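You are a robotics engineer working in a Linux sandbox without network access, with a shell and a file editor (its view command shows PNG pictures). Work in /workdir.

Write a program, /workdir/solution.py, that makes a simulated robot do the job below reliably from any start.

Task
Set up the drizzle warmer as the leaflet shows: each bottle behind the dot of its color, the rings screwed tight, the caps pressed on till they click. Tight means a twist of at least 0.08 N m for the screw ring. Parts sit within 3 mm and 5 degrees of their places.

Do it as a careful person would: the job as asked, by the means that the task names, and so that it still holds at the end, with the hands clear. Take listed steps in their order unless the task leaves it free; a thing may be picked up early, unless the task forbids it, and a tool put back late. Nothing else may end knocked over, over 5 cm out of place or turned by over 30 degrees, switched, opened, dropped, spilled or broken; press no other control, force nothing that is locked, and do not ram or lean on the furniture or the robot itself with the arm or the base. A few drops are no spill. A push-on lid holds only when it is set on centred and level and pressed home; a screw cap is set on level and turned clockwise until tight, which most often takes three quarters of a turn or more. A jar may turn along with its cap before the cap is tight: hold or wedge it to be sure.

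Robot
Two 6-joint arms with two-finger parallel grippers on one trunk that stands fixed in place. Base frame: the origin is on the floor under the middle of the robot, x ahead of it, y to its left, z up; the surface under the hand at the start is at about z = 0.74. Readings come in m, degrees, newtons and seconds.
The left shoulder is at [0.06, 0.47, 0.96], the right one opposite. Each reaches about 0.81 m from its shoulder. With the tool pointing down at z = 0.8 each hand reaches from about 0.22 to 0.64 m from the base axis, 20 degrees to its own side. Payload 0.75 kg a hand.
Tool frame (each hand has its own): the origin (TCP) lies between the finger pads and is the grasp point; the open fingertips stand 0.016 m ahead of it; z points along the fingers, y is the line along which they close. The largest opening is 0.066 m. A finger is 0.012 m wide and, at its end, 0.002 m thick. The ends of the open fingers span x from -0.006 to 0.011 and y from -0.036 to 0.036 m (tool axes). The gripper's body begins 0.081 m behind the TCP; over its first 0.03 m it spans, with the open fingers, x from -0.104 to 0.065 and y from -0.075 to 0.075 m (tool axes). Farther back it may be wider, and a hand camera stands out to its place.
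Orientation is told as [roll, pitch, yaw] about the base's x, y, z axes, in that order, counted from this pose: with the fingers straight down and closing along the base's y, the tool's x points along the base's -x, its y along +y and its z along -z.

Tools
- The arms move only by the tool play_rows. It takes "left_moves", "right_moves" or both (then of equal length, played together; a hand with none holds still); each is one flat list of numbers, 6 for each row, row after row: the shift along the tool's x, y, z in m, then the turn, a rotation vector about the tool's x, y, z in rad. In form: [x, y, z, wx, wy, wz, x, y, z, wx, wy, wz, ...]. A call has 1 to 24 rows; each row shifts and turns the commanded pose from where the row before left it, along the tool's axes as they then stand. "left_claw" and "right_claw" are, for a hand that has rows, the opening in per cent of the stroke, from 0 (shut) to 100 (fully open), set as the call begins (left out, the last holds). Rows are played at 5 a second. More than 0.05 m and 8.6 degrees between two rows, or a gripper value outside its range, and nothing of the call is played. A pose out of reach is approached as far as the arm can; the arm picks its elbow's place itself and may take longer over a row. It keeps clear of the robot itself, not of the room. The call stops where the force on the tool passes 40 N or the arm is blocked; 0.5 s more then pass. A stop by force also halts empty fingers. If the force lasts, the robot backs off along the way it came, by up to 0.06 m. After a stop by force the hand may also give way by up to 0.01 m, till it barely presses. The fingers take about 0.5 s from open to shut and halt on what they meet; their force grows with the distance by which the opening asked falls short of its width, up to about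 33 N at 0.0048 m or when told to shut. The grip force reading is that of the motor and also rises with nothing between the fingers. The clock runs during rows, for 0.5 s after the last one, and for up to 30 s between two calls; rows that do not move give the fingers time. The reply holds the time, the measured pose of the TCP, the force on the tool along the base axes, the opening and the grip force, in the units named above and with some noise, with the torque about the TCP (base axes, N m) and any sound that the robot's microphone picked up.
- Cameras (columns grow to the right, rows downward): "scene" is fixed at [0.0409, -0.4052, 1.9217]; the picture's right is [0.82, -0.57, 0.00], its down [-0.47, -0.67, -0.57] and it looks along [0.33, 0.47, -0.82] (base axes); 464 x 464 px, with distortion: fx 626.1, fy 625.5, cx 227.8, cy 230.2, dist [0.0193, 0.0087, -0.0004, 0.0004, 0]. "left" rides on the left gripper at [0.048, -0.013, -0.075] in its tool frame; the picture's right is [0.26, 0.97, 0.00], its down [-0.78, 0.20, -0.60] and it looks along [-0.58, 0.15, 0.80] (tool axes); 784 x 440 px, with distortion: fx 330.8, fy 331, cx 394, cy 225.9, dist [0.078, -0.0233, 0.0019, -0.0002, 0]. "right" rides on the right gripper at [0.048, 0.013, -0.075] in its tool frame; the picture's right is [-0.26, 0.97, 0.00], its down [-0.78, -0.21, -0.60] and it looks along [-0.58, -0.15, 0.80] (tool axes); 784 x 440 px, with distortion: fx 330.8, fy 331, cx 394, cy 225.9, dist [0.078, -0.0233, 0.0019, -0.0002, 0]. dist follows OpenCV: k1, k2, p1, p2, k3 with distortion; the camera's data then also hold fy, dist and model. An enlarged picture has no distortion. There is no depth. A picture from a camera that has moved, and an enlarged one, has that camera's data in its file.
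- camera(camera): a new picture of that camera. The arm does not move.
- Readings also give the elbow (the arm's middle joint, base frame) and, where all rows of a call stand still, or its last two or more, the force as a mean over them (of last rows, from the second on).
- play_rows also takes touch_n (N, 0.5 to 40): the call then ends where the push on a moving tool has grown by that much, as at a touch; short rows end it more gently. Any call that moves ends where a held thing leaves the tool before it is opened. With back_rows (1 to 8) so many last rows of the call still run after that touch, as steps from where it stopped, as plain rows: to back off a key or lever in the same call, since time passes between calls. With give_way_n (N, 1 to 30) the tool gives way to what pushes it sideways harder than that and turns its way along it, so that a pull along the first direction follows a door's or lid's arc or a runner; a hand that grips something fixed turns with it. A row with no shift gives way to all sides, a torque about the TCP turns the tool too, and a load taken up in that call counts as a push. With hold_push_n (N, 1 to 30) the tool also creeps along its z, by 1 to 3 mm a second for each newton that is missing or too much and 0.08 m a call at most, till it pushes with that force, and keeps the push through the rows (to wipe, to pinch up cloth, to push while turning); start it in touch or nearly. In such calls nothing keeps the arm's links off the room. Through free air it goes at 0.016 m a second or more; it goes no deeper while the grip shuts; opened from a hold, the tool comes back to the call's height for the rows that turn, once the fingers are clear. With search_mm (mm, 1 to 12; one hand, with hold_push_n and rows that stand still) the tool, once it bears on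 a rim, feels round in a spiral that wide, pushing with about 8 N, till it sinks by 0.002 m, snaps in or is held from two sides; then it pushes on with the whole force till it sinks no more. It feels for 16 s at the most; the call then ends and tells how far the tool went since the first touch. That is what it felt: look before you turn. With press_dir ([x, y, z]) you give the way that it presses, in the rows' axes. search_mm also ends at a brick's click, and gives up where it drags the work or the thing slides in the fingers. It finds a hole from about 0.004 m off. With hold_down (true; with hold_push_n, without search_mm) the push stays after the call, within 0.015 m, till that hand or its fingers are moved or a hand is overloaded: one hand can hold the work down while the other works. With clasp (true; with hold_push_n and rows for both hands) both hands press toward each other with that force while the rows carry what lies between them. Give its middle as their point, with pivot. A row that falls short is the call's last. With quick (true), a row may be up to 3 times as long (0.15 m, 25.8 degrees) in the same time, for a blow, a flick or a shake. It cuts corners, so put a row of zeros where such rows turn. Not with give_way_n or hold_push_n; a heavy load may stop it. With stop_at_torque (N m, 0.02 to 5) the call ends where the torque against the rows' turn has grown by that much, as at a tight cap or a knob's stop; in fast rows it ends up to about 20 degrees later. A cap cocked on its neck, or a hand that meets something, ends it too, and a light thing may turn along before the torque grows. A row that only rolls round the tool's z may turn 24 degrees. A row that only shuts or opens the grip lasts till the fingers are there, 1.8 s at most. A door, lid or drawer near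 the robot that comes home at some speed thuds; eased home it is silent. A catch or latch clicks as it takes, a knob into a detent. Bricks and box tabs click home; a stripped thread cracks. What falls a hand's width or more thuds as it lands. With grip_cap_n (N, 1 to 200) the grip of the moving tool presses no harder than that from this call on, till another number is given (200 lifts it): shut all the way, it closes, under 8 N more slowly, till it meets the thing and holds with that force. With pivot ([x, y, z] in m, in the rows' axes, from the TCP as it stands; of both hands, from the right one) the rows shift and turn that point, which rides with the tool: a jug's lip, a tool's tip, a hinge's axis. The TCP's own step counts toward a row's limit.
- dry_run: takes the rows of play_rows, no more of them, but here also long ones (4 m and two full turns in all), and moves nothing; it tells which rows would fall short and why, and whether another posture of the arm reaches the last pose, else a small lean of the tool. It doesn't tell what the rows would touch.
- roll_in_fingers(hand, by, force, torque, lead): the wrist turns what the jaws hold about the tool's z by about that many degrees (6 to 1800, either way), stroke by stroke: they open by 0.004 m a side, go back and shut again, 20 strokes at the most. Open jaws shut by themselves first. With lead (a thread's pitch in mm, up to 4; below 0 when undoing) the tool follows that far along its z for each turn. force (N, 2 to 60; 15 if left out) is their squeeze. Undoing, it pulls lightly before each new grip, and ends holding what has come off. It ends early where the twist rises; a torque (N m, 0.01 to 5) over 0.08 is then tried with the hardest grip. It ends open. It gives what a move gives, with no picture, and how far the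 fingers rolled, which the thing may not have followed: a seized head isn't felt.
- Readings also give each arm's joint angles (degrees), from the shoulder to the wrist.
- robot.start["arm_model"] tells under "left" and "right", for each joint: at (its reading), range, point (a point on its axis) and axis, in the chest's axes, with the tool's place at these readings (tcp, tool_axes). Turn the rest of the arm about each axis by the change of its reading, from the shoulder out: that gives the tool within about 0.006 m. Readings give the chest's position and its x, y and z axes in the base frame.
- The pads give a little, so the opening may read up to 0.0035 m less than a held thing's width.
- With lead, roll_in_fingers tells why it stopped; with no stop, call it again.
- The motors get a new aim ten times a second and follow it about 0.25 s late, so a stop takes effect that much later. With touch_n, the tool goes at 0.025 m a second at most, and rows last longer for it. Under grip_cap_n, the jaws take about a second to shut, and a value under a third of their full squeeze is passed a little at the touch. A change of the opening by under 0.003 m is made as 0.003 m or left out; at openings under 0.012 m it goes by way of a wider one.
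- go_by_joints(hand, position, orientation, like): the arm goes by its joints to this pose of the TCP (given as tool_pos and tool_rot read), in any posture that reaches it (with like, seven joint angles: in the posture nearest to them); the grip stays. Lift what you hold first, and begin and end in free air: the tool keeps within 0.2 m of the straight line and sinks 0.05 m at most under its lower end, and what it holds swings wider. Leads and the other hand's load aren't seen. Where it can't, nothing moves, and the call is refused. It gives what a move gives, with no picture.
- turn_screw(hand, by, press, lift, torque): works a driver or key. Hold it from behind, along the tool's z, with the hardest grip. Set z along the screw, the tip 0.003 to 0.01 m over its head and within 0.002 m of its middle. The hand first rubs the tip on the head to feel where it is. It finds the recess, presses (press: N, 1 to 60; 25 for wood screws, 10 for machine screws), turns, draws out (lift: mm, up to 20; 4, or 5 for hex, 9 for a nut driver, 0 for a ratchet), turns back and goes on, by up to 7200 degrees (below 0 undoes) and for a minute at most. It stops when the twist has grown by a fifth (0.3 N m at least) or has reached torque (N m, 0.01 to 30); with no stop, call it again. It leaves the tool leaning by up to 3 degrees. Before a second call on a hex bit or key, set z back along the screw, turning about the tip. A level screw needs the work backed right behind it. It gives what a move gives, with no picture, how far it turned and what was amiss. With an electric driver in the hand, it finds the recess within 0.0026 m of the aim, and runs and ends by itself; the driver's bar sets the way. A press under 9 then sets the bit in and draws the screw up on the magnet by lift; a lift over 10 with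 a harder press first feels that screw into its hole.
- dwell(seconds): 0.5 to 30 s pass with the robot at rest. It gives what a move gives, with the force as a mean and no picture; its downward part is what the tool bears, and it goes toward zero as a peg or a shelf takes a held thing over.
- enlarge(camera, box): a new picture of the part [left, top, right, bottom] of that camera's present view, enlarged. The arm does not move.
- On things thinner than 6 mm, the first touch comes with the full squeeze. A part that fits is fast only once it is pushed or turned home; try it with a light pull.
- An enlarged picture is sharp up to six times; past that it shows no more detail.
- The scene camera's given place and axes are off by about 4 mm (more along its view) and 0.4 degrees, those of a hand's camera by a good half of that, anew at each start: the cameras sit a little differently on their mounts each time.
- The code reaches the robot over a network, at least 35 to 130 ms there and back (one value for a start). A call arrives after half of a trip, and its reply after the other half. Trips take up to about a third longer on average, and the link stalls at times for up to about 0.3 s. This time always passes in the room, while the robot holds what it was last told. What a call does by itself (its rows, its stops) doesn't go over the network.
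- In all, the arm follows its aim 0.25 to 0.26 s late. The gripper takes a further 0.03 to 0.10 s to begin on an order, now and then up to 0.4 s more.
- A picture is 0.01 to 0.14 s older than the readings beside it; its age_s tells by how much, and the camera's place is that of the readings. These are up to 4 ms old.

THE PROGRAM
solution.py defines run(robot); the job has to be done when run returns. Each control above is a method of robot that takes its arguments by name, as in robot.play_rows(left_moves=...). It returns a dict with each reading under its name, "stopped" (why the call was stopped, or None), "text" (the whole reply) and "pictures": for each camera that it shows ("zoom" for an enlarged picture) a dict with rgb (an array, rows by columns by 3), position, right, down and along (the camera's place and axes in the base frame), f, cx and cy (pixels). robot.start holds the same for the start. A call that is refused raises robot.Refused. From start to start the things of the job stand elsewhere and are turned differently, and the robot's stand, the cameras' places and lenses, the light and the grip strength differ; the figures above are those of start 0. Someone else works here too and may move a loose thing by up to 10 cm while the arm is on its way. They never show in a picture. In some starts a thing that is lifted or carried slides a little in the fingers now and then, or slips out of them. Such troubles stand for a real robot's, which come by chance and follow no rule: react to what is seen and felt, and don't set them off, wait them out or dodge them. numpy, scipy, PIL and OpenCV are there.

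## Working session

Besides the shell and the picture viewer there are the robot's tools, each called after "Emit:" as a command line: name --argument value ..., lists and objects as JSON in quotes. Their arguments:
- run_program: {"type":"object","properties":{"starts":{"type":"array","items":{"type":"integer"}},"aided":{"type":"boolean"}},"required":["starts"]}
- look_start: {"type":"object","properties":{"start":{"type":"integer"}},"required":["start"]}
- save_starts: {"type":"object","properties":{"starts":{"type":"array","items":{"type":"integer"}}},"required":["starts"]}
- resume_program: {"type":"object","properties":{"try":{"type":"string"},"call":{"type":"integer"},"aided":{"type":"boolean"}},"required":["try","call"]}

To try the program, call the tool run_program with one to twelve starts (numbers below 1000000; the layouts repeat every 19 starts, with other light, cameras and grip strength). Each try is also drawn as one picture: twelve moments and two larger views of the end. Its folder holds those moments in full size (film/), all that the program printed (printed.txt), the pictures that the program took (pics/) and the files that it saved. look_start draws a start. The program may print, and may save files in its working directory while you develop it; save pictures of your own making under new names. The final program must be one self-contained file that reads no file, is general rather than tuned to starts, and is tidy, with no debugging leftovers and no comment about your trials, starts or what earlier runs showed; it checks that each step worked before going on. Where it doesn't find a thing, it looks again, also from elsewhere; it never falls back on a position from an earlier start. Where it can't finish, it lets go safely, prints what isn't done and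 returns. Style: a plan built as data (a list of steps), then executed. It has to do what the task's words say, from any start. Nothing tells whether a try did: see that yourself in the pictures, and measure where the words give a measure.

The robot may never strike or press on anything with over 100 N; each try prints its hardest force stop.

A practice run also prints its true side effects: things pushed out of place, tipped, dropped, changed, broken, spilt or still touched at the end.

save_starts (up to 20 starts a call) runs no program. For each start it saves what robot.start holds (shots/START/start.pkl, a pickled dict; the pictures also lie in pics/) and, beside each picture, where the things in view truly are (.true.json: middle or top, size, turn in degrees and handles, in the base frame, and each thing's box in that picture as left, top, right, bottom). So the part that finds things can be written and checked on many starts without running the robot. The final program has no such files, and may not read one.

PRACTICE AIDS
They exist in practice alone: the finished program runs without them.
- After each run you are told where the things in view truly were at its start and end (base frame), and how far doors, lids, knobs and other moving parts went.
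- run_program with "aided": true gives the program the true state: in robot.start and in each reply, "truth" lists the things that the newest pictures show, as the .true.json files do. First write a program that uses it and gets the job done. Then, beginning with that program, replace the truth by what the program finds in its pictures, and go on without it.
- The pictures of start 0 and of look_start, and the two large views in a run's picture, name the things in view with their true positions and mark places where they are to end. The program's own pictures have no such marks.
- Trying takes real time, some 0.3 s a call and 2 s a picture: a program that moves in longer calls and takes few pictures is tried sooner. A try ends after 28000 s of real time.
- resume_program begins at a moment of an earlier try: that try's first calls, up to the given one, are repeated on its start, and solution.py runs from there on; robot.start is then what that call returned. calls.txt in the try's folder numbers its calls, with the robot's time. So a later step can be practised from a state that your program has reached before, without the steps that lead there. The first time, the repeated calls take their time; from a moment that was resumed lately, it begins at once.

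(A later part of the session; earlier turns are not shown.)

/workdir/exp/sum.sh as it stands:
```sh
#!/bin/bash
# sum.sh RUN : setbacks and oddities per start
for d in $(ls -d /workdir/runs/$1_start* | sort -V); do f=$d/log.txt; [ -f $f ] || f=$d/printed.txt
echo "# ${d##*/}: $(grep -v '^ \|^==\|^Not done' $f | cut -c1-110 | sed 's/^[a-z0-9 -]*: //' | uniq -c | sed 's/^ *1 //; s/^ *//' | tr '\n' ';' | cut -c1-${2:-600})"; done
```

Emit:
run_program --starts '[21,28,32,34,35,36,20,24,26,27,30,33]' --aided true

```text
start 21: the program ran to its end; ended at 2960 s after 2396 calls; force stops 1, the hardest at 40 N; side effects: none; picture: runs/059_start21/film.png
truly, at the start (base frame, m): drizzle warmer middle [0.611, 0.174, 0.765], turned -103.0 degrees; warmer liner middle [0.474, 0.207, 0.763], turned -93.0 degrees; warmer cover middle [0.361, 0.216, 0.746], turned -84.0 degrees; pink candy bottle middle [0.512, 0.404, 0.795], turned -82.0 degrees; piping nozzle middle [0.544, -0.175, 0.756], turned 97.0 degrees; white candy bottle middle [0.416, 0.409, 0.795], turned -77.0 degrees; piping nozzle middle [0.329, -0.038, 0.756], turned 142.0 degrees; chocolate bottle middle [0.457, 0.471, 0.795], turned -85.0 degrees; piping nozzle middle [0.443, 0.052, 0.756], turned -176.0 degrees; blue candy bottle middle [0.337, 0.392, 0.795], turned -88.0 degrees; piping nozzle middle [0.652, -0.077, 0.756], turned -81.0 degrees; candy thermometer middle [0.43, 0.535, 0.749], turned -72.0 degrees; screw ring middle [0.357, 0.022, 0.747], turned -79.0 degrees; tip cap middle [0.486, -0.209, 0.749], turned -74.0 degrees; screw ring middle [0.414, -0.035, 0.747], turned -79.0 degrees; tip cap middle [0.448, -0.17, 0.749], turned -90.0 degrees
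truly, at the end (base frame, m): drizzle warmer middle [0.593, 0.184, 0.765], turned -102.0 degrees; warmer liner middle [0.606, 0.181, 0.779], turned -103.0 degrees; warmer cover middle [0.606, 0.18, 0.8], turned -103.0 degrees; pink candy bottle middle [0.625, 0.262, 0.815], turned -101.0 degrees; piping nozzle middle [0.599, 0.152, 0.878], turned 163.0 degrees; white candy bottle middle [0.611, 0.208, 0.815], turned -103.0 degrees; piping nozzle middle [0.61, 0.208, 0.878], turned 164.0 degrees; chocolate bottle middle [0.599, 0.153, 0.815], turned -103.0 degrees; piping nozzle middle [0.625, 0.262, 0.878], turned -159.0 degrees; blue candy bottle middle [0.587, 0.098, 0.815], turned 168.0 degrees; piping nozzle middle [0.588, 0.098, 0.878], turned 38.0 degrees; candy thermometer middle [0.577, 0.048, 0.796], turned 107.0 degrees; screw ring middle [0.625, 0.262, 0.86], turned -62.0 degrees; tip cap middle [0.61, 0.208, 0.896], turned -18.0 degrees; screw ring middle [0.611, 0.208, 0.86], turned -57.0 degrees; tip cap middle [0.625, 0.262, 0.896], turned -34.0 degrees
The warmer is set up.

start 28: the program ran to its end; ended at 2004 s after 1602 calls; force stops 0; side effects: none; picture: runs/059_start28/film.png
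truly, at the start (base frame, m): drizzle warmer middle [0.484, 0.18, 0.765], turned -90.0 degrees; warmer liner middle [0.367, 0.212, 0.763], turned -86.0 degrees; warmer cover middle [0.268, 0.123, 0.746], turned -82.0 degrees; pink candy bottle middle [0.377, 0.392, 0.795], turned -57.0 degrees; piping nozzle middle [0.41, -0.013, 0.756], turned -67.0 degrees; white candy bottle middle [0.272, 0.381, 0.795], turned -73.0 degrees; piping nozzle middle [0.563, -0.152, 0.756], turned -102.0 degrees; chocolate bottle middle [0.464, 0.508, 0.795], turned -90.0 degrees; piping nozzle middle [0.235, -0.112, 0.756], turned -177.0 degrees; blue candy bottle middle [0.334, 0.499, 0.795], turned -56.0 degrees; piping nozzle middle [0.234, -0.186, 0.756], turned 100.0 degrees; candy thermometer middle [0.579, 0.326, 0.749], turned 132.0 degrees; screw ring middle [0.287, -0.039, 0.747], turned -18.0 degrees; tip cap middle [0.334, -0.034, 0.749], turned -117.0 degrees; screw ring middle [0.346, -0.083, 0.747], turned -95.0 degrees; tip cap middle [0.378, -0.206, 0.749], turned -86.0 degrees
truly, at the end (base frame, m): drizzle warmer middle [0.483, 0.181, 0.765], turned -90.0 degrees; warmer liner middle [0.497, 0.18, 0.779], turned -90.0 degrees; warmer cover middle [0.497, 0.18, 0.8], turned -91.0 degrees; pink candy bottle middle [0.498, 0.264, 0.815], turned -90.0 degrees; piping nozzle middle [0.496, 0.208, 0.878], turned 68.0 degrees; white candy bottle middle [0.497, 0.208, 0.815], turned -90.0 degrees; chocolate bottle middle [0.497, 0.152, 0.815], turned -90.0 degrees; piping nozzle middle [0.496, 0.095, 0.878], turned 93.0 degrees; blue candy bottle middle [0.496, 0.095, 0.815], turned -90.0 degrees; piping nozzle middle [0.497, 0.152, 0.878], turned 4.0 degrees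; candy thermometer middle [0.496, 0.045, 0.796], turned 127.0 degrees; screw ring middle [0.497, 0.208, 0.86], turned -44.0 degrees; screw ring middle [0.497, 0.152, 0.86], turned -105.0 degrees; tip cap middle [0.497, 0.152, 0.896], turned -71.0 degrees; screw ring middle [0.496, 0.095, 0.86], turned -106.0 degrees; tip cap middle [0.496, 0.095, 0.896], turned -53.0 degrees
The warmer is set up.

start 32: the program ran to its end; ended at 2286 s after 1811 calls; force stops 0; side effects: none; picture: runs/059_start32/film.png
truly, at the start (base frame, m): drizzle warmer middle [0.569, 0.2, 0.765], turned -92.0 degrees; warmer liner middle [0.465, 0.18, 0.763], turned -90.0 degrees; warmer cover middle [0.384, 0.17, 0.746], turned -92.0 degrees; pink candy bottle middle [0.462, 0.403, 0.795], turned 103.0 degrees; piping nozzle middle [0.391, -0.042, 0.756], turned 44.0 degrees; white candy bottle middle [0.415, 0.343, 0.795], turned -92.0 degrees; piping nozzle middle [0.469, -0.205, 0.756], turned 65.0 degrees; chocolate bottle middle [0.578, 0.501, 0.795], turned -114.0 degrees; piping nozzle middle [0.372, -0.213, 0.756], turned -7.0 degrees; blue candy bottle middle [0.349, 0.392, 0.795], turned -53.0 degrees; piping nozzle middle [0.686, 0.148, 0.756], turned -72.0 degrees; candy thermometer middle [0.676, 0.449, 0.749], turned 91.0 degrees; screw ring middle [0.508, 0.011, 0.747], turned -79.0 degrees; tip cap middle [0.468, -0.112, 0.749], turned -125.0 degrees; screw ring middle [0.411, -0.1, 0.747], turned -85.0 degrees; tip cap middle [0.449, -0.145, 0.749], turned -97.0 degrees
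truly, at the end (base frame, m): drizzle warmer middle [0.569, 0.2, 0.765], turned -92.0 degrees; warmer liner middle [0.582, 0.2, 0.779], turned 88.0 degrees; warmer cover middle [0.582, 0.2, 0.8], turned 88.0 degrees; pink candy bottle middle [0.585, 0.284, 0.815], turned 88.0 degrees; piping nozzle middle [0.582, 0.227, 0.878], turned 65.0 degrees; white candy bottle middle [0.582, 0.227, 0.815], turned -90.0 degrees; piping nozzle middle [0.58, 0.173, 0.878], turned 119.0 degrees; chocolate bottle middle [0.581, 0.173, 0.815], turned 179.0 degrees; piping nozzle middle [0.578, 0.116, 0.878], turned -2.0 degrees; blue candy bottle middle [0.578, 0.116, 0.815], turned -91.0 degrees; piping nozzle middle [0.586, 0.283, 0.878], turned -32.0 degrees; candy thermometer middle [0.578, 0.064, 0.796], turned -141.0 degrees; screw ring middle [0.581, 0.173, 0.86], turned 177.0 degrees; tip cap middle [0.581, 0.227, 0.897], turned -117.0 degrees; screw ring middle [0.585, 0.284, 0.86], turned -59.0 degrees; tip cap middle [0.586, 0.283, 0.896], turned -41.0 degrees
The warmer is set up.

start 34: the program ran to its end; ended at 3089 s after 2307 calls; force stops 0; side effects: none; picture: runs/059_start34/film.png
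truly, at the start (base frame, m): drizzle warmer middle [0.62, 0.199, 0.765], turned -80.0 degrees; warmer liner middle [0.477, 0.127, 0.763], turned -80.0 degrees; warmer cover middle [0.386, 0.117, 0.746], turned -90.0 degrees; pink candy bottle middle [0.494, 0.369, 0.795], turned -79.0 degrees; piping nozzle middle [0.572, -0.194, 0.756], turned 138.0 degrees; white candy bottle middle [0.342, 0.339, 0.795], turned -23.0 degrees; piping nozzle middle [0.586, -0.04, 0.756], turned -52.0 degrees; chocolate bottle middle [0.494, 0.519, 0.795], turned -119.0 degrees; piping nozzle middle [0.394, -0.032, 0.756], turned 96.0 degrees; blue candy bottle middle [0.36, 0.478, 0.795], turned -52.0 degrees; piping nozzle middle [0.363, -0.21, 0.756], turned 8.0 degrees; candy thermometer middle [0.688, 0.469, 0.749], turned 65.0 degrees; screw ring middle [0.371, -0.1, 0.747], turned -68.0 degrees; tip cap middle [0.456, -0.112, 0.749], turned -89.0 degrees; screw ring middle [0.455, -0.059, 0.747], turned -97.0 degrees; tip cap middle [0.498, -0.208, 0.749], turned -101.0 degrees
truly, at the end (base frame, m): drizzle warmer middle [0.62, 0.198, 0.765], turned -80.0 degrees; warmer liner middle [0.633, 0.201, 0.779], turned -81.0 degrees; warmer cover middle [0.633, 0.201, 0.8], turned -81.0 degrees; pink candy bottle middle [0.62, 0.284, 0.815], turned -80.0 degrees; piping nozzle middle [0.637, 0.174, 0.878], turned 159.0 degrees; white candy bottle middle [0.628, 0.229, 0.815], turned -80.0 degrees; piping nozzle middle [0.648, 0.117, 0.878], turned -21.0 degrees; chocolate bottle middle [0.638, 0.174, 0.815], turned -171.0 degrees; piping nozzle middle [0.619, 0.284, 0.878], turned 131.0 degrees; blue candy bottle middle [0.648, 0.118, 0.815], turned -170.0 degrees;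 piping nozzle middle [0.628, 0.229, 0.878], turned 15.0 degrees; candy thermometer middle [0.656, 0.068, 0.796], turned 78.0 degrees; screw ring middle [0.62, 0.284, 0.86], turned -50.0 degrees; tip cap middle [0.628, 0.229, 0.896], turned -38.0 degrees; screw ring middle [0.628, 0.229, 0.86], turned -114.0 degrees; tip cap middle [0.619, 0.284, 0.896], turned -39.0 degrees
The warmer is set up.

start 35: the program ran to its end; ended at 1864 s after 1569 calls; force stops 0; side effects: none; picture: runs/059_start35/film.png
truly, at the start (base frame, m): drizzle warmer middle [0.483, 0.28, 0.765], turned -90.0 degrees; warmer liner middle [0.369, 0.257, 0.763], turned -93.0 degrees; warmer cover middle [0.277, 0.242, 0.746], turned 95.0 degrees; pink candy bottle middle [0.357, 0.491, 0.795], turned -105.0 degrees; piping nozzle middle [0.57, 0.069, 0.756], turned 22.0 degrees; white candy bottle middle [0.256, 0.434, 0.795], turned -66.0 degrees; piping nozzle middle [0.58, 0.262, 0.756], turned -151.0 degrees; chocolate bottle middle [0.424, 0.604, 0.795], turned -87.0 degrees; piping nozzle middle [0.286, -0.089, 0.756], turned 142.0 degrees; blue candy bottle middle [0.35, 0.603, 0.795], turned -113.0 degrees; piping nozzle middle [0.617, -0.027, 0.756], turned -96.0 degrees; candy thermometer middle [0.354, 0.436, 0.749], turned 92.0 degrees; screw ring middle [0.278, 0.02, 0.747], turned -97.0 degrees; tip cap middle [0.396, -0.113, 0.749], turned -110.0 degrees; screw ring middle [0.426, 0.063, 0.747], turned -81.0 degrees; tip cap middle [0.448, -0.089, 0.747], turned -123.0 degrees
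truly, at the end (base frame, m): drizzle warmer middle [0.48, 0.281, 0.765], turned -90.0 degrees; warmer liner middle [0.494, 0.281, 0.779], turned -90.0 degrees; warmer cover middle [0.495, 0.281, 0.8], turned 90.0 degrees; pink candy bottle middle [0.495, 0.365, 0.815], turned -90.0 degrees; piping nozzle middle [0.494, 0.253, 0.878], turned 41.0 degrees; white candy bottle middle [0.495, 0.309, 0.815], turned -90.0 degrees; piping nozzle middle [0.495, 0.364, 0.878], turned -1.0 degrees; chocolate bottle middle [0.494, 0.253, 0.815], turned -89.0 degrees; piping nozzle middle [0.494, 0.309, 0.878], turned -142.0 degrees; blue candy bottle middle [0.495, 0.197, 0.815], turned 180.0 degrees; piping nozzle middle [0.495, 0.197, 0.878], turned -36.0 degrees; candy thermometer middle [0.495, 0.146, 0.796], turned 112.0 degrees; screw ring middle [0.495, 0.365, 0.86], turned -92.0 degrees; tip cap middle [0.495, 0.364, 0.896], turned -22.0 degrees; screw ring middle [0.495, 0.309, 0.86], turned -99.0 degrees; tip cap middle [0.495, 0.197, 0.896], turned -98.0 degrees
The warmer is set up.

start 36: the program ran to its end; ended at 1965 s after 1723 calls; force stops 0; side effects: none; picture: runs/059_start36/film.png
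truly, at the start (base frame, m): drizzle warmer middle [0.483, 0.211, 0.765], turned -90.0 degrees; warmer liner middle [0.358, 0.18, 0.763], turned -90.0 degrees; warmer cover middle [0.26, 0.203, 0.746], turned 94.0 degrees; pink candy bottle middle [0.384, 0.387, 0.795], turned 141.0 degrees; piping nozzle middle [0.268, 0.041, 0.756], turned -5.0 degrees; piping nozzle middle [0.344, -0.034, 0.756], turned 88.0 degrees; chocolate bottle middle [0.427, 0.49, 0.795], turned -88.0 degrees; piping nozzle middle [0.45, -0.006, 0.756], turned -141.0 degrees; blue candy bottle middle [0.257, 0.482, 0.795], turned -93.0 degrees; piping nozzle middle [0.296, -0.031, 0.756], turned 3.0 degrees; candy thermometer middle [0.473, 0.562, 0.749], turned -60.0 degrees; screw ring middle [0.258, -0.086, 0.747], turned -123.0 degrees; tip cap middle [0.244, -0.155, 0.747], turned -177.0 degrees; screw ring middle [0.352, -0.104, 0.747], turned -80.0 degrees; tip cap middle [0.317, -0.158, 0.747], turned 175.0 degrees; screw ring middle [0.514, -0.026, 0.747], turned -103.0 degrees
truly, at the end (base frame, m): drizzle warmer middle [0.483, 0.211, 0.765], turned -91.0 degrees; warmer liner middle [0.496, 0.211, 0.779], turned -91.0 degrees; warmer cover middle [0.496, 0.211, 0.8], turned 89.0 degrees; pink candy bottle middle [0.498, 0.294, 0.815], turned 89.0 degrees; piping nozzle middle [0.498, 0.295, 0.878], turned -3.0 degrees; white candy bottle middle [0.497, 0.239, 0.815], turned -91.0 degrees; piping nozzle middle [0.497, 0.183, 0.878], turned 117.0 degrees; chocolate bottle middle [0.496, 0.183, 0.815], turned -91.0 degrees; piping nozzle middle [0.495, 0.127, 0.878], turned -122.0 degrees; blue candy bottle middle [0.495, 0.127, 0.815], turned -91.0 degrees; piping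 nozzle middle [0.497, 0.239, 0.878], turned 36.0 degrees; candy thermometer middle [0.481, 0.612, 0.748], turned -133.0 degrees; screw ring middle [0.498, 0.294, 0.86], turned 158.0 degrees; tip cap middle [0.495, 0.127, 0.896], turned -70.0 degrees; screw ring middle [0.497, 0.239, 0.86], turned -94.0 degrees; tip cap middle [0.497, 0.183, 0.896], turned -52.0 degrees
Not done: thermometer into its hole

start 20: the program ran to its end; ended at 1934 s after 1575 calls; force stops 0; side effects: none; picture: runs/059_start20/film.png
truly, at the start (base frame, m): drizzle warmer middle [0.51, 0.149, 0.765], turned -88.0 degrees; warmer liner middle [0.372, 0.159, 0.763], turned -96.0 degrees; warmer cover middle [0.271, 0.209, 0.746], turned -96.0 degrees; pink candy bottle middle [0.472, 0.351, 0.795], turned -108.0 degrees; piping nozzle middle [0.468, -0.203, 0.756], turned 176.0 degrees; white candy bottle middle [0.34, 0.375, 0.795], turned -75.0 degrees; piping nozzle middle [0.383, -0.192, 0.756], turned 160.0 degrees; chocolate bottle middle [0.422, 0.469, 0.795], turned -71.0 degrees; piping nozzle middle [0.231, -0.075, 0.756], turned -128.0 degrees; blue candy bottle middle [0.246, 0.475, 0.795], turned -81.0 degrees; piping nozzle middle [0.392, -0.02, 0.756], turned -103.0 degrees; candy thermometer middle [0.396, 0.54, 0.749], turned -129.0 degrees; screw ring middle [0.3, -0.038, 0.747], turned -67.0 degrees; tip cap middle [0.35, -0.051, 0.749], turned -113.0 degrees; screw ring middle [0.272, 0.026, 0.747], turned 178.0 degrees; tip cap middle [0.382, -0.086, 0.749], turned -82.0 degrees
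truly, at the end (base frame, m): drizzle warmer middle [0.509, 0.15, 0.765], turned -88.0 degrees; warmer liner middle [0.523, 0.15, 0.779], turned -88.0 degrees; warmer cover middle [0.523, 0.15, 0.8], turned -89.0 degrees; pink candy bottle middle [0.521, 0.233, 0.815], turned -88.0 degrees; piping nozzle middle [0.525, 0.065, 0.878], turned -116.0 degrees; white candy bottle middle [0.522, 0.177, 0.815], turned -88.0 degrees; piping nozzle middle [0.524, 0.122, 0.878], turned -177.0 degrees; chocolate bottle middle [0.524, 0.121, 0.815], turned -89.0 degrees; piping nozzle middle [0.522, 0.177, 0.878], turned 22.0 degrees; blue candy bottle middle [0.525, 0.065, 0.815], turned -177.0 degrees; piping nozzle middle [0.521, 0.233, 0.878], turned -64.0 degrees; candy thermometer middle [0.528, 0.016, 0.796], turned 121.0 degrees; screw ring middle [0.522, 0.177, 0.86], turned -70.0 degrees; tip cap middle [0.521, 0.233, 0.896], turned -99.0 degrees; screw ring middle [0.521, 0.233, 0.86], turned 148.0 degrees; tip cap middle [0.522, 0.177, 0.896], turned -50.0 degrees
The warmer is set up.

start 24: the program ran to its end; ended at 1821 s after 1474 calls; force stops 0; side effects: none; picture: runs/059_start24/film.png
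truly, at the start (base frame, m): drizzle warmer middle [0.487, 0.26, 0.765], turned -92.0 degrees; warmer liner middle [0.367, 0.147, 0.763], turned -95.0 degrees; warmer cover middle [0.266, 0.261, 0.746], turned 82.0 degrees; pink candy bottle middle [0.378, 0.404, 0.795], turned -94.0 degrees; piping nozzle middle [0.239, -0.107, 0.756], turned 166.0 degrees; white candy bottle middle [0.28, 0.46, 0.795], turned -88.0 degrees; piping nozzle middle [0.291, 0.018, 0.756], turned 103.0 degrees; chocolate bottle middle [0.432, 0.557, 0.795], turned 120.0 degrees; piping nozzle middle [0.522, 0.054, 0.756], turned -11.0 degrees; blue candy bottle middle [0.407, 0.469, 0.795], turned -74.0 degrees; piping nozzle middle [0.383, -0.148, 0.756], turned -151.0 degrees; candy thermometer middle [0.275, 0.6, 0.749], turned 44.0 degrees; screw ring middle [0.259, 0.078, 0.747], turned -65.0 degrees; tip cap middle [0.243, -0.066, 0.749], turned -86.0 degrees; screw ring middle [0.3, -0.047, 0.747], turned -62.0 degrees; tip cap middle [0.437, -0.167, 0.749], turned -112.0 degrees
truly, at the end (base frame, m): drizzle warmer middle [0.487, 0.26, 0.765], turned -92.0 degrees; warmer liner middle [0.501, 0.259, 0.779], turned -92.0 degrees; warmer cover middle [0.501, 0.259, 0.8], turned 87.0 degrees; pink candy bottle middle [0.505, 0.342, 0.815], turned -92.0 degrees; piping nozzle middle [0.498, 0.174, 0.878], turned -179.0 degrees; white candy bottle middle [0.502, 0.287, 0.815], turned -92.0 degrees; piping nozzle middle [0.505, 0.341, 0.878], turned 152.0 degrees; chocolate bottle middle [0.5, 0.231, 0.815], turned 88.0 degrees; piping nozzle middle [0.502, 0.286, 0.878], turned 28.0 degrees; blue candy bottle middle [0.497, 0.174, 0.815], turned -91.0 degrees; piping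 nozzle middle [0.5, 0.231, 0.878], turned -143.0 degrees; candy thermometer middle [0.494, 0.124, 0.796], turned 140.0 degrees; screw ring middle [0.505, 0.342, 0.86], turned -106.0 degrees; tip cap middle [0.505, 0.341, 0.896], turned 95.0 degrees; screw ring middle [0.502, 0.287, 0.86], turned -47.0 degrees; tip cap middle [0.502, 0.286, 0.896], turned -24.0 degrees
The warmer is set up.

start 26: the program ran to its end; ended at 2122 s after 1646 calls; force stops 0; side effects: none; picture: runs/059_start26/film.png
truly, at the start (base frame, m): drizzle warmer middle [0.54, 0.228, 0.765], turned -93.0 degrees; warmer liner middle [0.42, 0.244, 0.763], turned -88.0 degrees; warmer cover middle [0.345, 0.2, 0.746], turned -91.0 degrees; pink candy bottle middle [0.431, 0.395, 0.795], turned -81.0 degrees; piping nozzle middle [0.377, -0.007, 0.756], turned -100.0 degrees; white candy bottle middle [0.336, 0.379, 0.795], turned -60.0 degrees; piping nozzle middle [0.371, 0.044, 0.756], turned 75.0 degrees; chocolate bottle middle [0.414, 0.488, 0.795], turned 103.0 degrees; piping nozzle middle [0.634, -0.168, 0.756], turned 123.0 degrees; blue candy bottle middle [0.327, 0.443, 0.795], turned -73.0 degrees; piping nozzle middle [0.524, -0.03, 0.756], turned 15.0 degrees; candy thermometer middle [0.521, 0.508, 0.749], turned -53.0 degrees; screw ring middle [0.332, -0.093, 0.747], turned -75.0 degrees; tip cap middle [0.35, -0.186, 0.747], turned -54.0 degrees; screw ring middle [0.463, 0.017, 0.747], turned -115.0 degrees; tip cap middle [0.515, -0.089, 0.747], turned -96.0 degrees
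truly, at the end (base frame, m): drizzle warmer middle [0.539, 0.229, 0.765], turned -93.0 degrees; warmer liner middle [0.553, 0.227, 0.779], turned -93.0 degrees; warmer cover middle [0.553, 0.226, 0.8], turned -93.0 degrees; pink candy bottle middle [0.557, 0.311, 0.815], turned -92.0 degrees; piping nozzle middle [0.555, 0.254, 0.878], turned -63.0 degrees; white candy bottle middle [0.555, 0.254, 0.815], turned -92.0 degrees; piping nozzle middle [0.557, 0.312, 0.878], turned 108.0 degrees; chocolate bottle middle [0.552, 0.199, 0.815], turned 88.0 degrees; piping nozzle middle [0.549, 0.141, 0.878], turned 177.0 degrees; blue candy bottle middle [0.549, 0.142, 0.815], turned -92.0 degrees; piping nozzle middle [0.552, 0.199, 0.878], turned 29.0 degrees; candy thermometer middle [0.547, 0.092, 0.796], turned 133.0 degrees; screw ring middle [0.555, 0.254, 0.86], turned -42.0 degrees; tip cap middle [0.555, 0.254, 0.896], turned -12.0 degrees; screw ring middle [0.557, 0.311, 0.86], turned -107.0 degrees; tip cap middle [0.549, 0.141, 0.896], turned -40.0 degrees
The warmer is set up.

start 27: the program ran to its end; ended at 1752 s after 1350 calls; force stops 0; side effects: none; picture: runs/059_start27/film.png
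truly, at the start (base frame, m): drizzle warmer middle [0.508, 0.318, 0.765], turned -95.0 degrees; warmer liner middle [0.374, 0.33, 0.763], turned -85.0 degrees; warmer cover middle [0.264, 0.279, 0.746], turned -89.0 degrees; pink candy bottle middle [0.377, 0.487, 0.795], turned -80.0 degrees; piping nozzle middle [0.557, -0.104, 0.756], turned 70.0 degrees; white candy bottle middle [0.266, 0.456, 0.795], turned -109.0 degrees; piping nozzle middle [0.224, -0.003, 0.756], turned 29.0 degrees; chocolate bottle middle [0.487, 0.594, 0.795], turned -85.0 degrees; piping nozzle middle [0.479, 0.099, 0.756], turned -25.0 degrees; blue candy bottle middle [0.383, 0.63, 0.795], turned -111.0 degrees; piping nozzle middle [0.291, -0.1, 0.756], turned 84.0 degrees; candy thermometer middle [0.276, 0.62, 0.749], turned 122.0 degrees; screw ring middle [0.387, 0.075, 0.747], turned -87.0 degrees; tip cap middle [0.312, -0.032, 0.749], turned -53.0 degrees; screw ring middle [0.29, 0.028, 0.747], turned -95.0 degrees; tip cap middle [0.247, 0.066, 0.749], turned -120.0 degrees
truly, at the end (base frame, m): drizzle warmer middle [0.507, 0.32, 0.765], turned -96.0 degrees; warmer liner middle [0.52, 0.318, 0.779], turned -96.0 degrees; warmer cover middle [0.52, 0.318, 0.8], turned -96.0 degrees; pink candy bottle middle [0.529, 0.401, 0.815], turned -96.0 degrees; piping nozzle middle [0.511, 0.236, 0.878], turned 114.0 degrees; white candy bottle middle [0.523, 0.346, 0.815], turned -96.0 degrees; piping nozzle middle [0.523, 0.345, 0.878], turned -174.0 degrees; chocolate bottle middle [0.517, 0.29, 0.815], turned -97.0 degrees; piping nozzle middle [0.529, 0.401, 0.878], turned 3.0 degrees; blue candy bottle middle [0.511, 0.236, 0.815], turned 174.0 degrees; piping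 nozzle middle [0.517, 0.289, 0.878], turned 146.0 degrees; candy thermometer middle [0.508, 0.185, 0.796], turned 92.0 degrees; screw ring middle [0.523, 0.346, 0.86], turned -96.0 degrees; tip cap middle [0.529, 0.401, 0.896], turned 1.0 degrees; screw ring middle [0.529, 0.401, 0.86], turned -74.0 degrees; tip cap middle [0.523, 0.345, 0.896], turned -125.0 degrees
The warmer is set up.

start 30: the program ran to its end; ended at 1917 s after 1522 calls; force stops 0; side effects: none; picture: runs/059_start30/film.png
truly, at the start (base frame, m): drizzle warmer middle [0.563, 0.254, 0.765], turned -83.0 degrees; warmer liner middle [0.432, 0.181, 0.763], turned -87.0 degrees; warmer cover middle [0.33, 0.239, 0.746], turned -90.0 degrees; pink candy bottle middle [0.399, 0.369, 0.795], turned -109.0 degrees; piping nozzle middle [0.3, 0.071, 0.756], turned -21.0 degrees; white candy bottle middle [0.313, 0.413, 0.795], turned -116.0 degrees; piping nozzle middle [0.553, 0.054, 0.756], turned 115.0 degrees; chocolate bottle middle [0.411, 0.529, 0.795], turned -117.0 degrees; piping nozzle middle [0.432, -0.147, 0.756], turned -127.0 degrees; blue candy bottle middle [0.457, 0.624, 0.795], turned -37.0 degrees; piping nozzle middle [0.616, -0.014, 0.756], turned 125.0 degrees; candy thermometer middle [0.333, 0.618, 0.749], turned -59.0 degrees; screw ring middle [0.426, 0.029, 0.747], turned -83.0 degrees; tip cap middle [0.464, -0.032, 0.749], turned -93.0 degrees; screw ring middle [0.293, 0.016, 0.747], turned -61.0 degrees; tip cap middle [0.339, 0.028, 0.749], turned -89.0 degrees
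truly, at the end (base frame, m): drizzle warmer middle [0.562, 0.254, 0.765], turned -82.0 degrees; warmer liner middle [0.576, 0.256, 0.779], turned -83.0 degrees; warmer cover middle [0.575, 0.256, 0.8], turned -83.0 degrees; pink candy bottle middle [0.566, 0.339, 0.815], turned -83.0 degrees; piping nozzle middle [0.566, 0.339, 0.878], turned -21.0 degrees; white candy bottle middle [0.572, 0.283, 0.815], turned -83.0 degrees; piping nozzle middle [0.579, 0.227, 0.878], turned 157.0 degrees; chocolate bottle middle [0.579, 0.227, 0.815], turned -173.0 degrees; piping nozzle middle [0.573, 0.283, 0.878], turned -70.0 degrees; blue candy bottle middle [0.585, 0.173, 0.815], turned -170.0 degrees; piping nozzle middle [0.585, 0.172, 0.878], turned -136.0 degrees; candy thermometer middle [0.594, 0.122, 0.796], turned 127.0 degrees; screw ring middle [0.579, 0.227, 0.86], turned -87.0 degrees; screw ring middle [0.572, 0.283, 0.86], turned -87.0 degrees; tip cap middle [0.566, 0.339, 0.896], turned -44.0 degrees; screw ring middle [0.585, 0.173, 0.86], turned -67.0 degrees
The warmer is set up.

start 33: the program ran to its end; ended at 1906 s after 1516 calls; force stops 0; side effects: none; picture: runs/059_start33/film.png
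truly, at the start (base frame, m): drizzle warmer middle [0.471, 0.181, 0.765], turned -92.0 degrees; warmer liner middle [0.365, 0.083, 0.763], turned -88.0 degrees; warmer cover middle [0.276, 0.182, 0.746], turned -82.0 degrees; pink candy bottle middle [0.378, 0.404, 0.795], turned -99.0 degrees; piping nozzle middle [0.59, -0.204, 0.756], turned 6.0 degrees; white candy bottle middle [0.281, 0.348, 0.795], turned -88.0 degrees; piping nozzle middle [0.301, -0.001, 0.756], turned -71.0 degrees; chocolate bottle middle [0.5, 0.515, 0.795], turned -103.0 degrees; piping nozzle middle [0.573, 0.106, 0.756], turned 102.0 degrees; blue candy bottle middle [0.295, 0.493, 0.795], turned -87.0 degrees; piping nozzle middle [0.599, 0.244, 0.756], turned 168.0 degrees; candy thermometer middle [0.582, 0.382, 0.749], turned -173.0 degrees; screw ring middle [0.271, -0.066, 0.747], turned -71.0 degrees; tip cap middle [0.265, -0.147, 0.749], turned -128.0 degrees; screw ring middle [0.352, -0.11, 0.747], turned -121.0 degrees; tip cap middle [0.298, -0.112, 0.747], turned 1.0 degrees
truly, at the end (base frame, m): drizzle warmer middle [0.47, 0.182, 0.765], turned -92.0 degrees; warmer liner middle [0.483, 0.181, 0.779], turned -92.0 degrees; warmer cover middle [0.484, 0.18, 0.8], turned -92.0 degrees; pink candy bottle middle [0.487, 0.265, 0.815], turned -92.0 degrees; piping nozzle middle [0.481, 0.096, 0.878], turned 62.0 degrees; white candy bottle middle [0.485, 0.209, 0.815], turned -92.0 degrees; piping nozzle middle [0.485, 0.209, 0.878], turned -35.0 degrees; chocolate bottle middle [0.482, 0.153, 0.815], turned 178.0 degrees; piping nozzle middle [0.487, 0.265, 0.878], turned -99.0 degrees; blue candy bottle middle [0.481, 0.096, 0.815], turned -91.0 degrees; piping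 nozzle middle [0.483, 0.153, 0.878], turned 127.0 degrees; candy thermometer middle [0.48, 0.046, 0.796], turned 95.0 degrees; screw ring middle [0.487, 0.265, 0.86], turned 27.0 degrees; tip cap middle [0.487, 0.265, 0.896], turned -43.0 degrees; screw ring middle [0.482, 0.153, 0.86], turned -140.0 degrees; tip cap middle [0.481, 0.095, 0.896], turned -58.0 degrees
The warmer is set up.
```

```bash
cd /workdir; bash exp/sum.sh 059 900; python exp/odd.py 059 2>&1 | head -80; awk '/^==.*thermometer/{p=1} p' runs/059_start36/log.txt | cut -c1-220 | head -150
```

```text
# 059_start20: The warmer is set up.;calls 1575 clock 1933.6 real 2260;
# 059_start21: 2 a cap is nowhere to be seen;the liner does not go into the well;The warmer is set up.;calls 2396 clock 2959.8 real 3955;
# 059_start24: The warmer is set up.;calls 1474 clock 1820.5 real 2471;
# 059_start26: The warmer is set up.;calls 1646 clock 2122.1 real 3078;
# 059_start27: The warmer is set up.;calls 1350 clock 1752.2 real 2567;
# 059_start28: the nozzle is not where it was;The warmer is set up.;calls 1602 clock 2004.1 real 2535;
# 059_start30: The warmer is set up.;calls 1522 clock 1916.5 real 2786;
# 059_start32: the thermometer is not where it was;The warmer is set up.;calls 1811 clock 2285.6 real 3091;
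# 059_start33: The warmer is set up.;calls 1516 clock 1906.0 real 2331;
# 059_start34: 4 no way is open to bring a cap to its place;the fingers did not get down beside the cap;The warmer is set up.;calls 2307 clock 3089.1 real 4525;
# 059_start35: the cover slipped out of the fingers;The warmer is set up.;calls 1569 clock 1863.6 real 2327;
# 059_start36: the cover slipped out of the fingers;the thermometer does not go into its hole;the thermometer is not where it was;4 no way is open to bring a thermometer to its place;calls 1723 clock 1964.6 real 2653;
# start20 17:pressed False [ 0.1  0.4  4.9] over [ 5.5 -2.5 18.5] [ 1.3 -
# start21 2:! 583 left stopped in row 8 (left hand): the force on the to; 2:tip_in#2; 2:f16 sight warmer 0.96 [-7,3,0] [0,0,0]; 2:tip_in#3; 2:f18 sight warmer 0.97 [-5,3,0] [0,0,0]; 2:tip_in#4; 2:tip_in#5; 2:f23 check_hold liner 0.92 [2,0,-1] [-1,-5,0]; 2:f28 check_hold liner 0.36 [0,0,-3] [0,1,0]; 2:f30 sight warmer 0.96 [-3,2,0] [0,0,0]; 19:set_on#2; 20:f154 take cap 0.84 [-3,1,0] [0,0,0]; 20:set_on#2
# start24 17:pressed False [-0.5  0.1  7.5] over [  6.4   2.2  18.0] [-0.; 21:f135 aim_at_hole mouth 0.00 [0,0,0] [0,0,0]
# start26 12:set_on#2; 19:f123 sight_top spout 0.56 [3,2,0] [0,0,0]; 20:set_on#2; 21:set_on#2
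# start27 3:tip_in#2
# start28 9:f23 take nozzle 0.06 [0,1,0] [0,0,0]; 16:f98 take ring 0.72 [-1,4,0] [0,0,0]; 19:set_on#2; 21:f134 aim_at_hole mouth 0.00 [0,0,0] [0,0,0]
# start30 1:f2 check_hold ring 0.75 [0,-3,1] [-5,1,0]; 5:f14 check_hold bottle 0.77 [0,0,-3] [0,0,0]; 12:f59 check_hold nozzle 0.89 [-1,0,0] [3,4,0]; 12:set_on#2
# start32 1:f2 check_hold nozzle 0.82 [3,-2,2] [-2,-2,0]; 2:f4 check_hold liner 0.76 [0,0,-4] [-1,0,0]; 5:f14 check_hold bottle 0.80 [0,0,-4] [0,-1,0]; 18:pressed False [-1.5  0.9  7.3] over [12.3 -8.0 25.0] [  0.5 ; 18:pressed False [-1.2  0.2  1.8] over [ 18.3   7.7  32.4] [13.; 18:f134 look_over cap 0.60 [-3,-2,0] [0,0,0]; 21:f147 take probe 0.16 [-1,3,0] [0,0,-2]; 21:f151 aim_at_hole mouth 0.00 [0,0,0] [0,0,0]
# start33 2:f4 check_hold liner 0.16 [0,0,0] [0,0,0]; 2:f5 check_hold liner 0.94 [0,3,-4] [9,0,0]; 2:tip_in#2; 3:tip_in#2; 3:f14 check_hold cover 0.82 [-1,0,-4] [0,0,0]; 3:tip_in#3; 12:f61 take nozzle 0.72 [2,4,0] [0,0,0]
# start34 7:f18 check_hold bottle 0.34 [-1,1,1] [1,1,0]; 7:f19 check_hold bottle 0.80 [-1,1,-17] [0,-1,0]; 21:f134 check_hold probe 0.75 [-1,0,-4] [0,1,0]
# start35 2:f12 check_hold liner 0.25 [0,1,-1] [1,0,0]; 2:f13 check_hold liner 0.95 [0,6,1] [9,0,0]; 2:tip_in#2; 2:f15 check_hold liner 0.37 [0,1,-1] [2,0,1]; 2:f16 check_hold liner 0.99 [0,4,-2] [9,0,0]; 2:tip_in#3; 3:! 230 left stopped (left hand): the held thing left the tool; 3:tip_in#2; 12:f71 take nozzle 0.65 [-1,3,0] [0,0,0]
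# start36 3:! 172 left stopped in row 3 (left hand): the held thing left; 8:tip_in#2; 21:f125 check_hold probe 0.73 [5,3,-3] [3,-4,0]; 21:set_on#2; 21:set_on#3; 21:f128 check_hold probe 0.67 [-5,-1,1] [-1,4,0]; 21:set_on#4; 21:set_on#5; 21:set_on#6; 21:f131 check_hold probe 0.61 [-5,-2,1] [-2,4,0]; 21:set_on#7; 21:set_on#8; 21:set_on#9; 21:f134 check_hold probe 0.63 [-4,-2,0] [-1,3,0]; 21:set_on#10; 21:set_on#11; 21:set_on#12; 21:f137 check_hold probe 0.60 [1,0,3] [1,-3,0]; 21:f138 take probe 0.23 [2,0,0] [0,0,-7]; 21:f139 sightings probe 0.00 [0,0,0] [0,0,0]; 21:f140 sightings probe 0.00 [0,0,0] [0,0,0]; 21:f141 sightings probe 0.00 [0,0,0] [0,0,0]; 21:f142 sightings probe 0.00 [0,0,0] [0,0,0]; 21:f143 sightings probe 0.00 [0,0,0] [0,0,0]
== 21 thermometer into its hole call 1381 t 1630 cpu 87 mem 245
  take thermometer left [ 470.2  567.8  748.7] lean 79 pitch 38  cost 5.5 -> seat call 1381
    f124 take probe sup 0.71 sh 1.00 d [ 2.2  0.0 -0.1] [ 0.0  0.0 -0.2]
    took 26.8 off [-1.7  0.0 -0.4]
    REFUSED go_by_joints it found no way there; nothing moved
    f125 check_hold probe sup 0.73 sh 0.84 d [ 4.6  3.3 -2.8] [ 3.1 -4.5  0.1]
    f126 sight warmer sup 0.82 sh 0.43 d [ 0.4 -0.5  0.1] [ 0.0  0.0 -0.0]
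    f127 aim_at_hole mouth sup 0.92 sh 1.00 d [ 0.1  0.2  0.0] [ 0.0  0.0  0.0]
    drop miss [-2.2  0.7 -7.0]
    set_on [ 3.0 -0.8  1.0] F [ 5.1 -5.6 10.5]
    settle left [-0.8  1.8 -2.2]
    drop miss [-1.7  0.9 -6.7]
    set_on [ 4.5 -0.3  0.7] F [-4.2  5.7  7.1]
    drop miss [-1.8  0.0 -6.0]
    set_on [-0.0 -1.5  0.0] F [ 2.5 -4.3  9.5]
    f128 check_hold probe sup 0.67 sh 0.82 d [-4.7 -1.2  0.9] [-1.0  3.6 -0.0]
    f129 sight warmer sup 0.74 sh 0.43 d [ 0.7  0.0  0.2] [ 0.0  0.0 -0.1]
    f130 aim_at_hole mouth sup 0.86 sh 1.00 d [-0.1  0.2  0.0] [ 0.0  0.0  0.0]
    drop miss [-1.9  0.6 -6.4]
    set_on [ 1.4  1.1  0.4] F [ 1.2 -3.2  8.4]
    drop miss [-1.7 -0.0 -6.2]
    set_on [ 3.4 -1.8  0.2] F [ 2.0 -2.9  8.7]
    drop miss [-1.2 -0.4 -5.5]
    set_on [ 1.7  0.5 -0.5] F [-4.5  5.4  6.5]
    f131 check_hold probe sup 0.61 sh 0.79 d [-4.7 -2.5  0.9] [-2.1  3.7  0.1]
    f132 sight warmer sup 0.75 sh 0.41 d [-0.2  0.2  0.1] [ 0.0  0.0 -0.0]
    f133 aim_at_hole mouth sup 0.93 sh 1.00 d [-0.1  0.3  0.0] [ 0.0  0.0  0.0]
    settle left [-0.2 -1.0  1.5]
    drop miss [-1.8 -0.5 -6.5]
    set_on [ 6.7  3.0  0.5] F [-2.1  1.4  9.2]
    drop miss [-1.1  0.7 -6.1]
    set_on [-2.9 -3.2  0.1] F [ 1.4 -2.1  8.3]
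    drop miss [-1.8  0.3 -6.0]
    set_on [ 3.2  3.1  0.0] F [ 1.6 -2.6  8.6]
    f134 check_hold probe sup 0.63 sh 0.77 d [-3.7 -1.7  0.4] [-1.3  3.0 -0.2]
    f135 sight warmer sup 0.86 sh 0.33 d [-0.3 -0.2 -0.0] [ 0.0  0.0 -0.0]
    f136 aim_at_hole mouth sup 0.90 sh 1.00 d [-0.1  0.4  0.0] [ 0.0  0.0  0.0]
    settle left [ 0.3  1.0 -0.7]
    drop miss [-1.3  1.4 -6.2]
    set_on [ 1.0 -4.7  0.2] F [ 2.8 -5.4 10.5]
    settle left [ 0.3 -0.5  0.3]
    drop miss [-1.4 -0.2 -6.3]
    set_on [ 5.5 -0.5  0.3] F [-1.5 -0.5  7.9]
    drop miss [-1.1  1.1 -5.8]
    set_on [-1.9 -0.1 -0.2] F [ 0.2 -3.0  8.9]
thermometer into its hole: the thermometer does not go into its hole
    f137 check_hold probe sup 0.60 sh 0.76 d [ 0.6 -0.1  3.2] [ 1.2 -2.6 -0.1]
== 21 thermometer into its hole call 1627 t 1853 cpu 92 mem 269
  take thermometer left [ 472.4  568.0  748.6] lean 79 pitch 38  cost 5.5 -> seat call 1627
    f138 take probe sup 0.23 sh 0.92 d [ 1.8 -0.2  0.0] [ 0.0 -0.0 -6.6]
    opening 35.9
thermometer into its hole: the thermometer is not where it was
== 21 thermometer into its hole call 1634 t 1860 cpu 92 mem 245
    find thermometer [(0.45, 79)]
    f139 sightings probe sup 0.00 sh 0.00 d [ 0.0  0.0  0.0] [ 0.0  0.0  0.0]
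    find thermometer []
    find thermometer [(0.45, 79)]
    f140 sightings probe sup 0.00 sh 0.00 d [ 0.0  0.0  0.0] [ 0.0  0.0  0.0]
    find thermometer []
  inspect thermometer [ 472.4  568.0  748.6] True [ 478.8  616.0  749.0] lean 79
thermometer into its hole: no way is open to bring a thermometer to its place
== 21 thermometer into its hole call 1673 t 1907 cpu 97 mem 290
    find thermometer [(0.44, 79)]
    f141 sightings probe sup 0.00 sh 0.00 d [ 0.0  0.0  0.0] [ 0.0  0.0  0.0]
    find thermometer []
  inspect thermometer [ 478.8  616.0  749.0] True [ 487.9  607.8  748.9] lean 79
thermometer into its hole: no way is open to bring a thermometer to its place
== 21 thermometer into its hole call 1689 t 1925 cpu 100 mem 291
    find thermometer [(0.43, 79)]
    f142 sightings probe sup 0.00 sh 0.00 d [ 0.0  0.0  0.0] [ 0.0  0.0  0.0]
    find thermometer []
  inspect thermometer [ 487.9  607.8  748.9] True [ 479.5  617.1  748.9] lean 79
thermometer into its hole: no way is open to bring a thermometer to its place
== 21 thermometer into its hole call 1704 t 1942 cpu 103 mem 290
    find thermometer [(0.46, 79)]
    f143 sightings probe sup 0.00 sh 0.00 d [ 0.0  0.0  0.0] [ 0.0  0.0  0.0]
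    find thermometer []
  inspect thermometer [ 479.5  617.1  748.9] True [ 478.7  616.8  748.9] lean 79
thermometer into its hole: no way is open to bring a thermometer to its place
Not done: thermometer into its hole
calls 1723 clock 1964.6 real 2653
```

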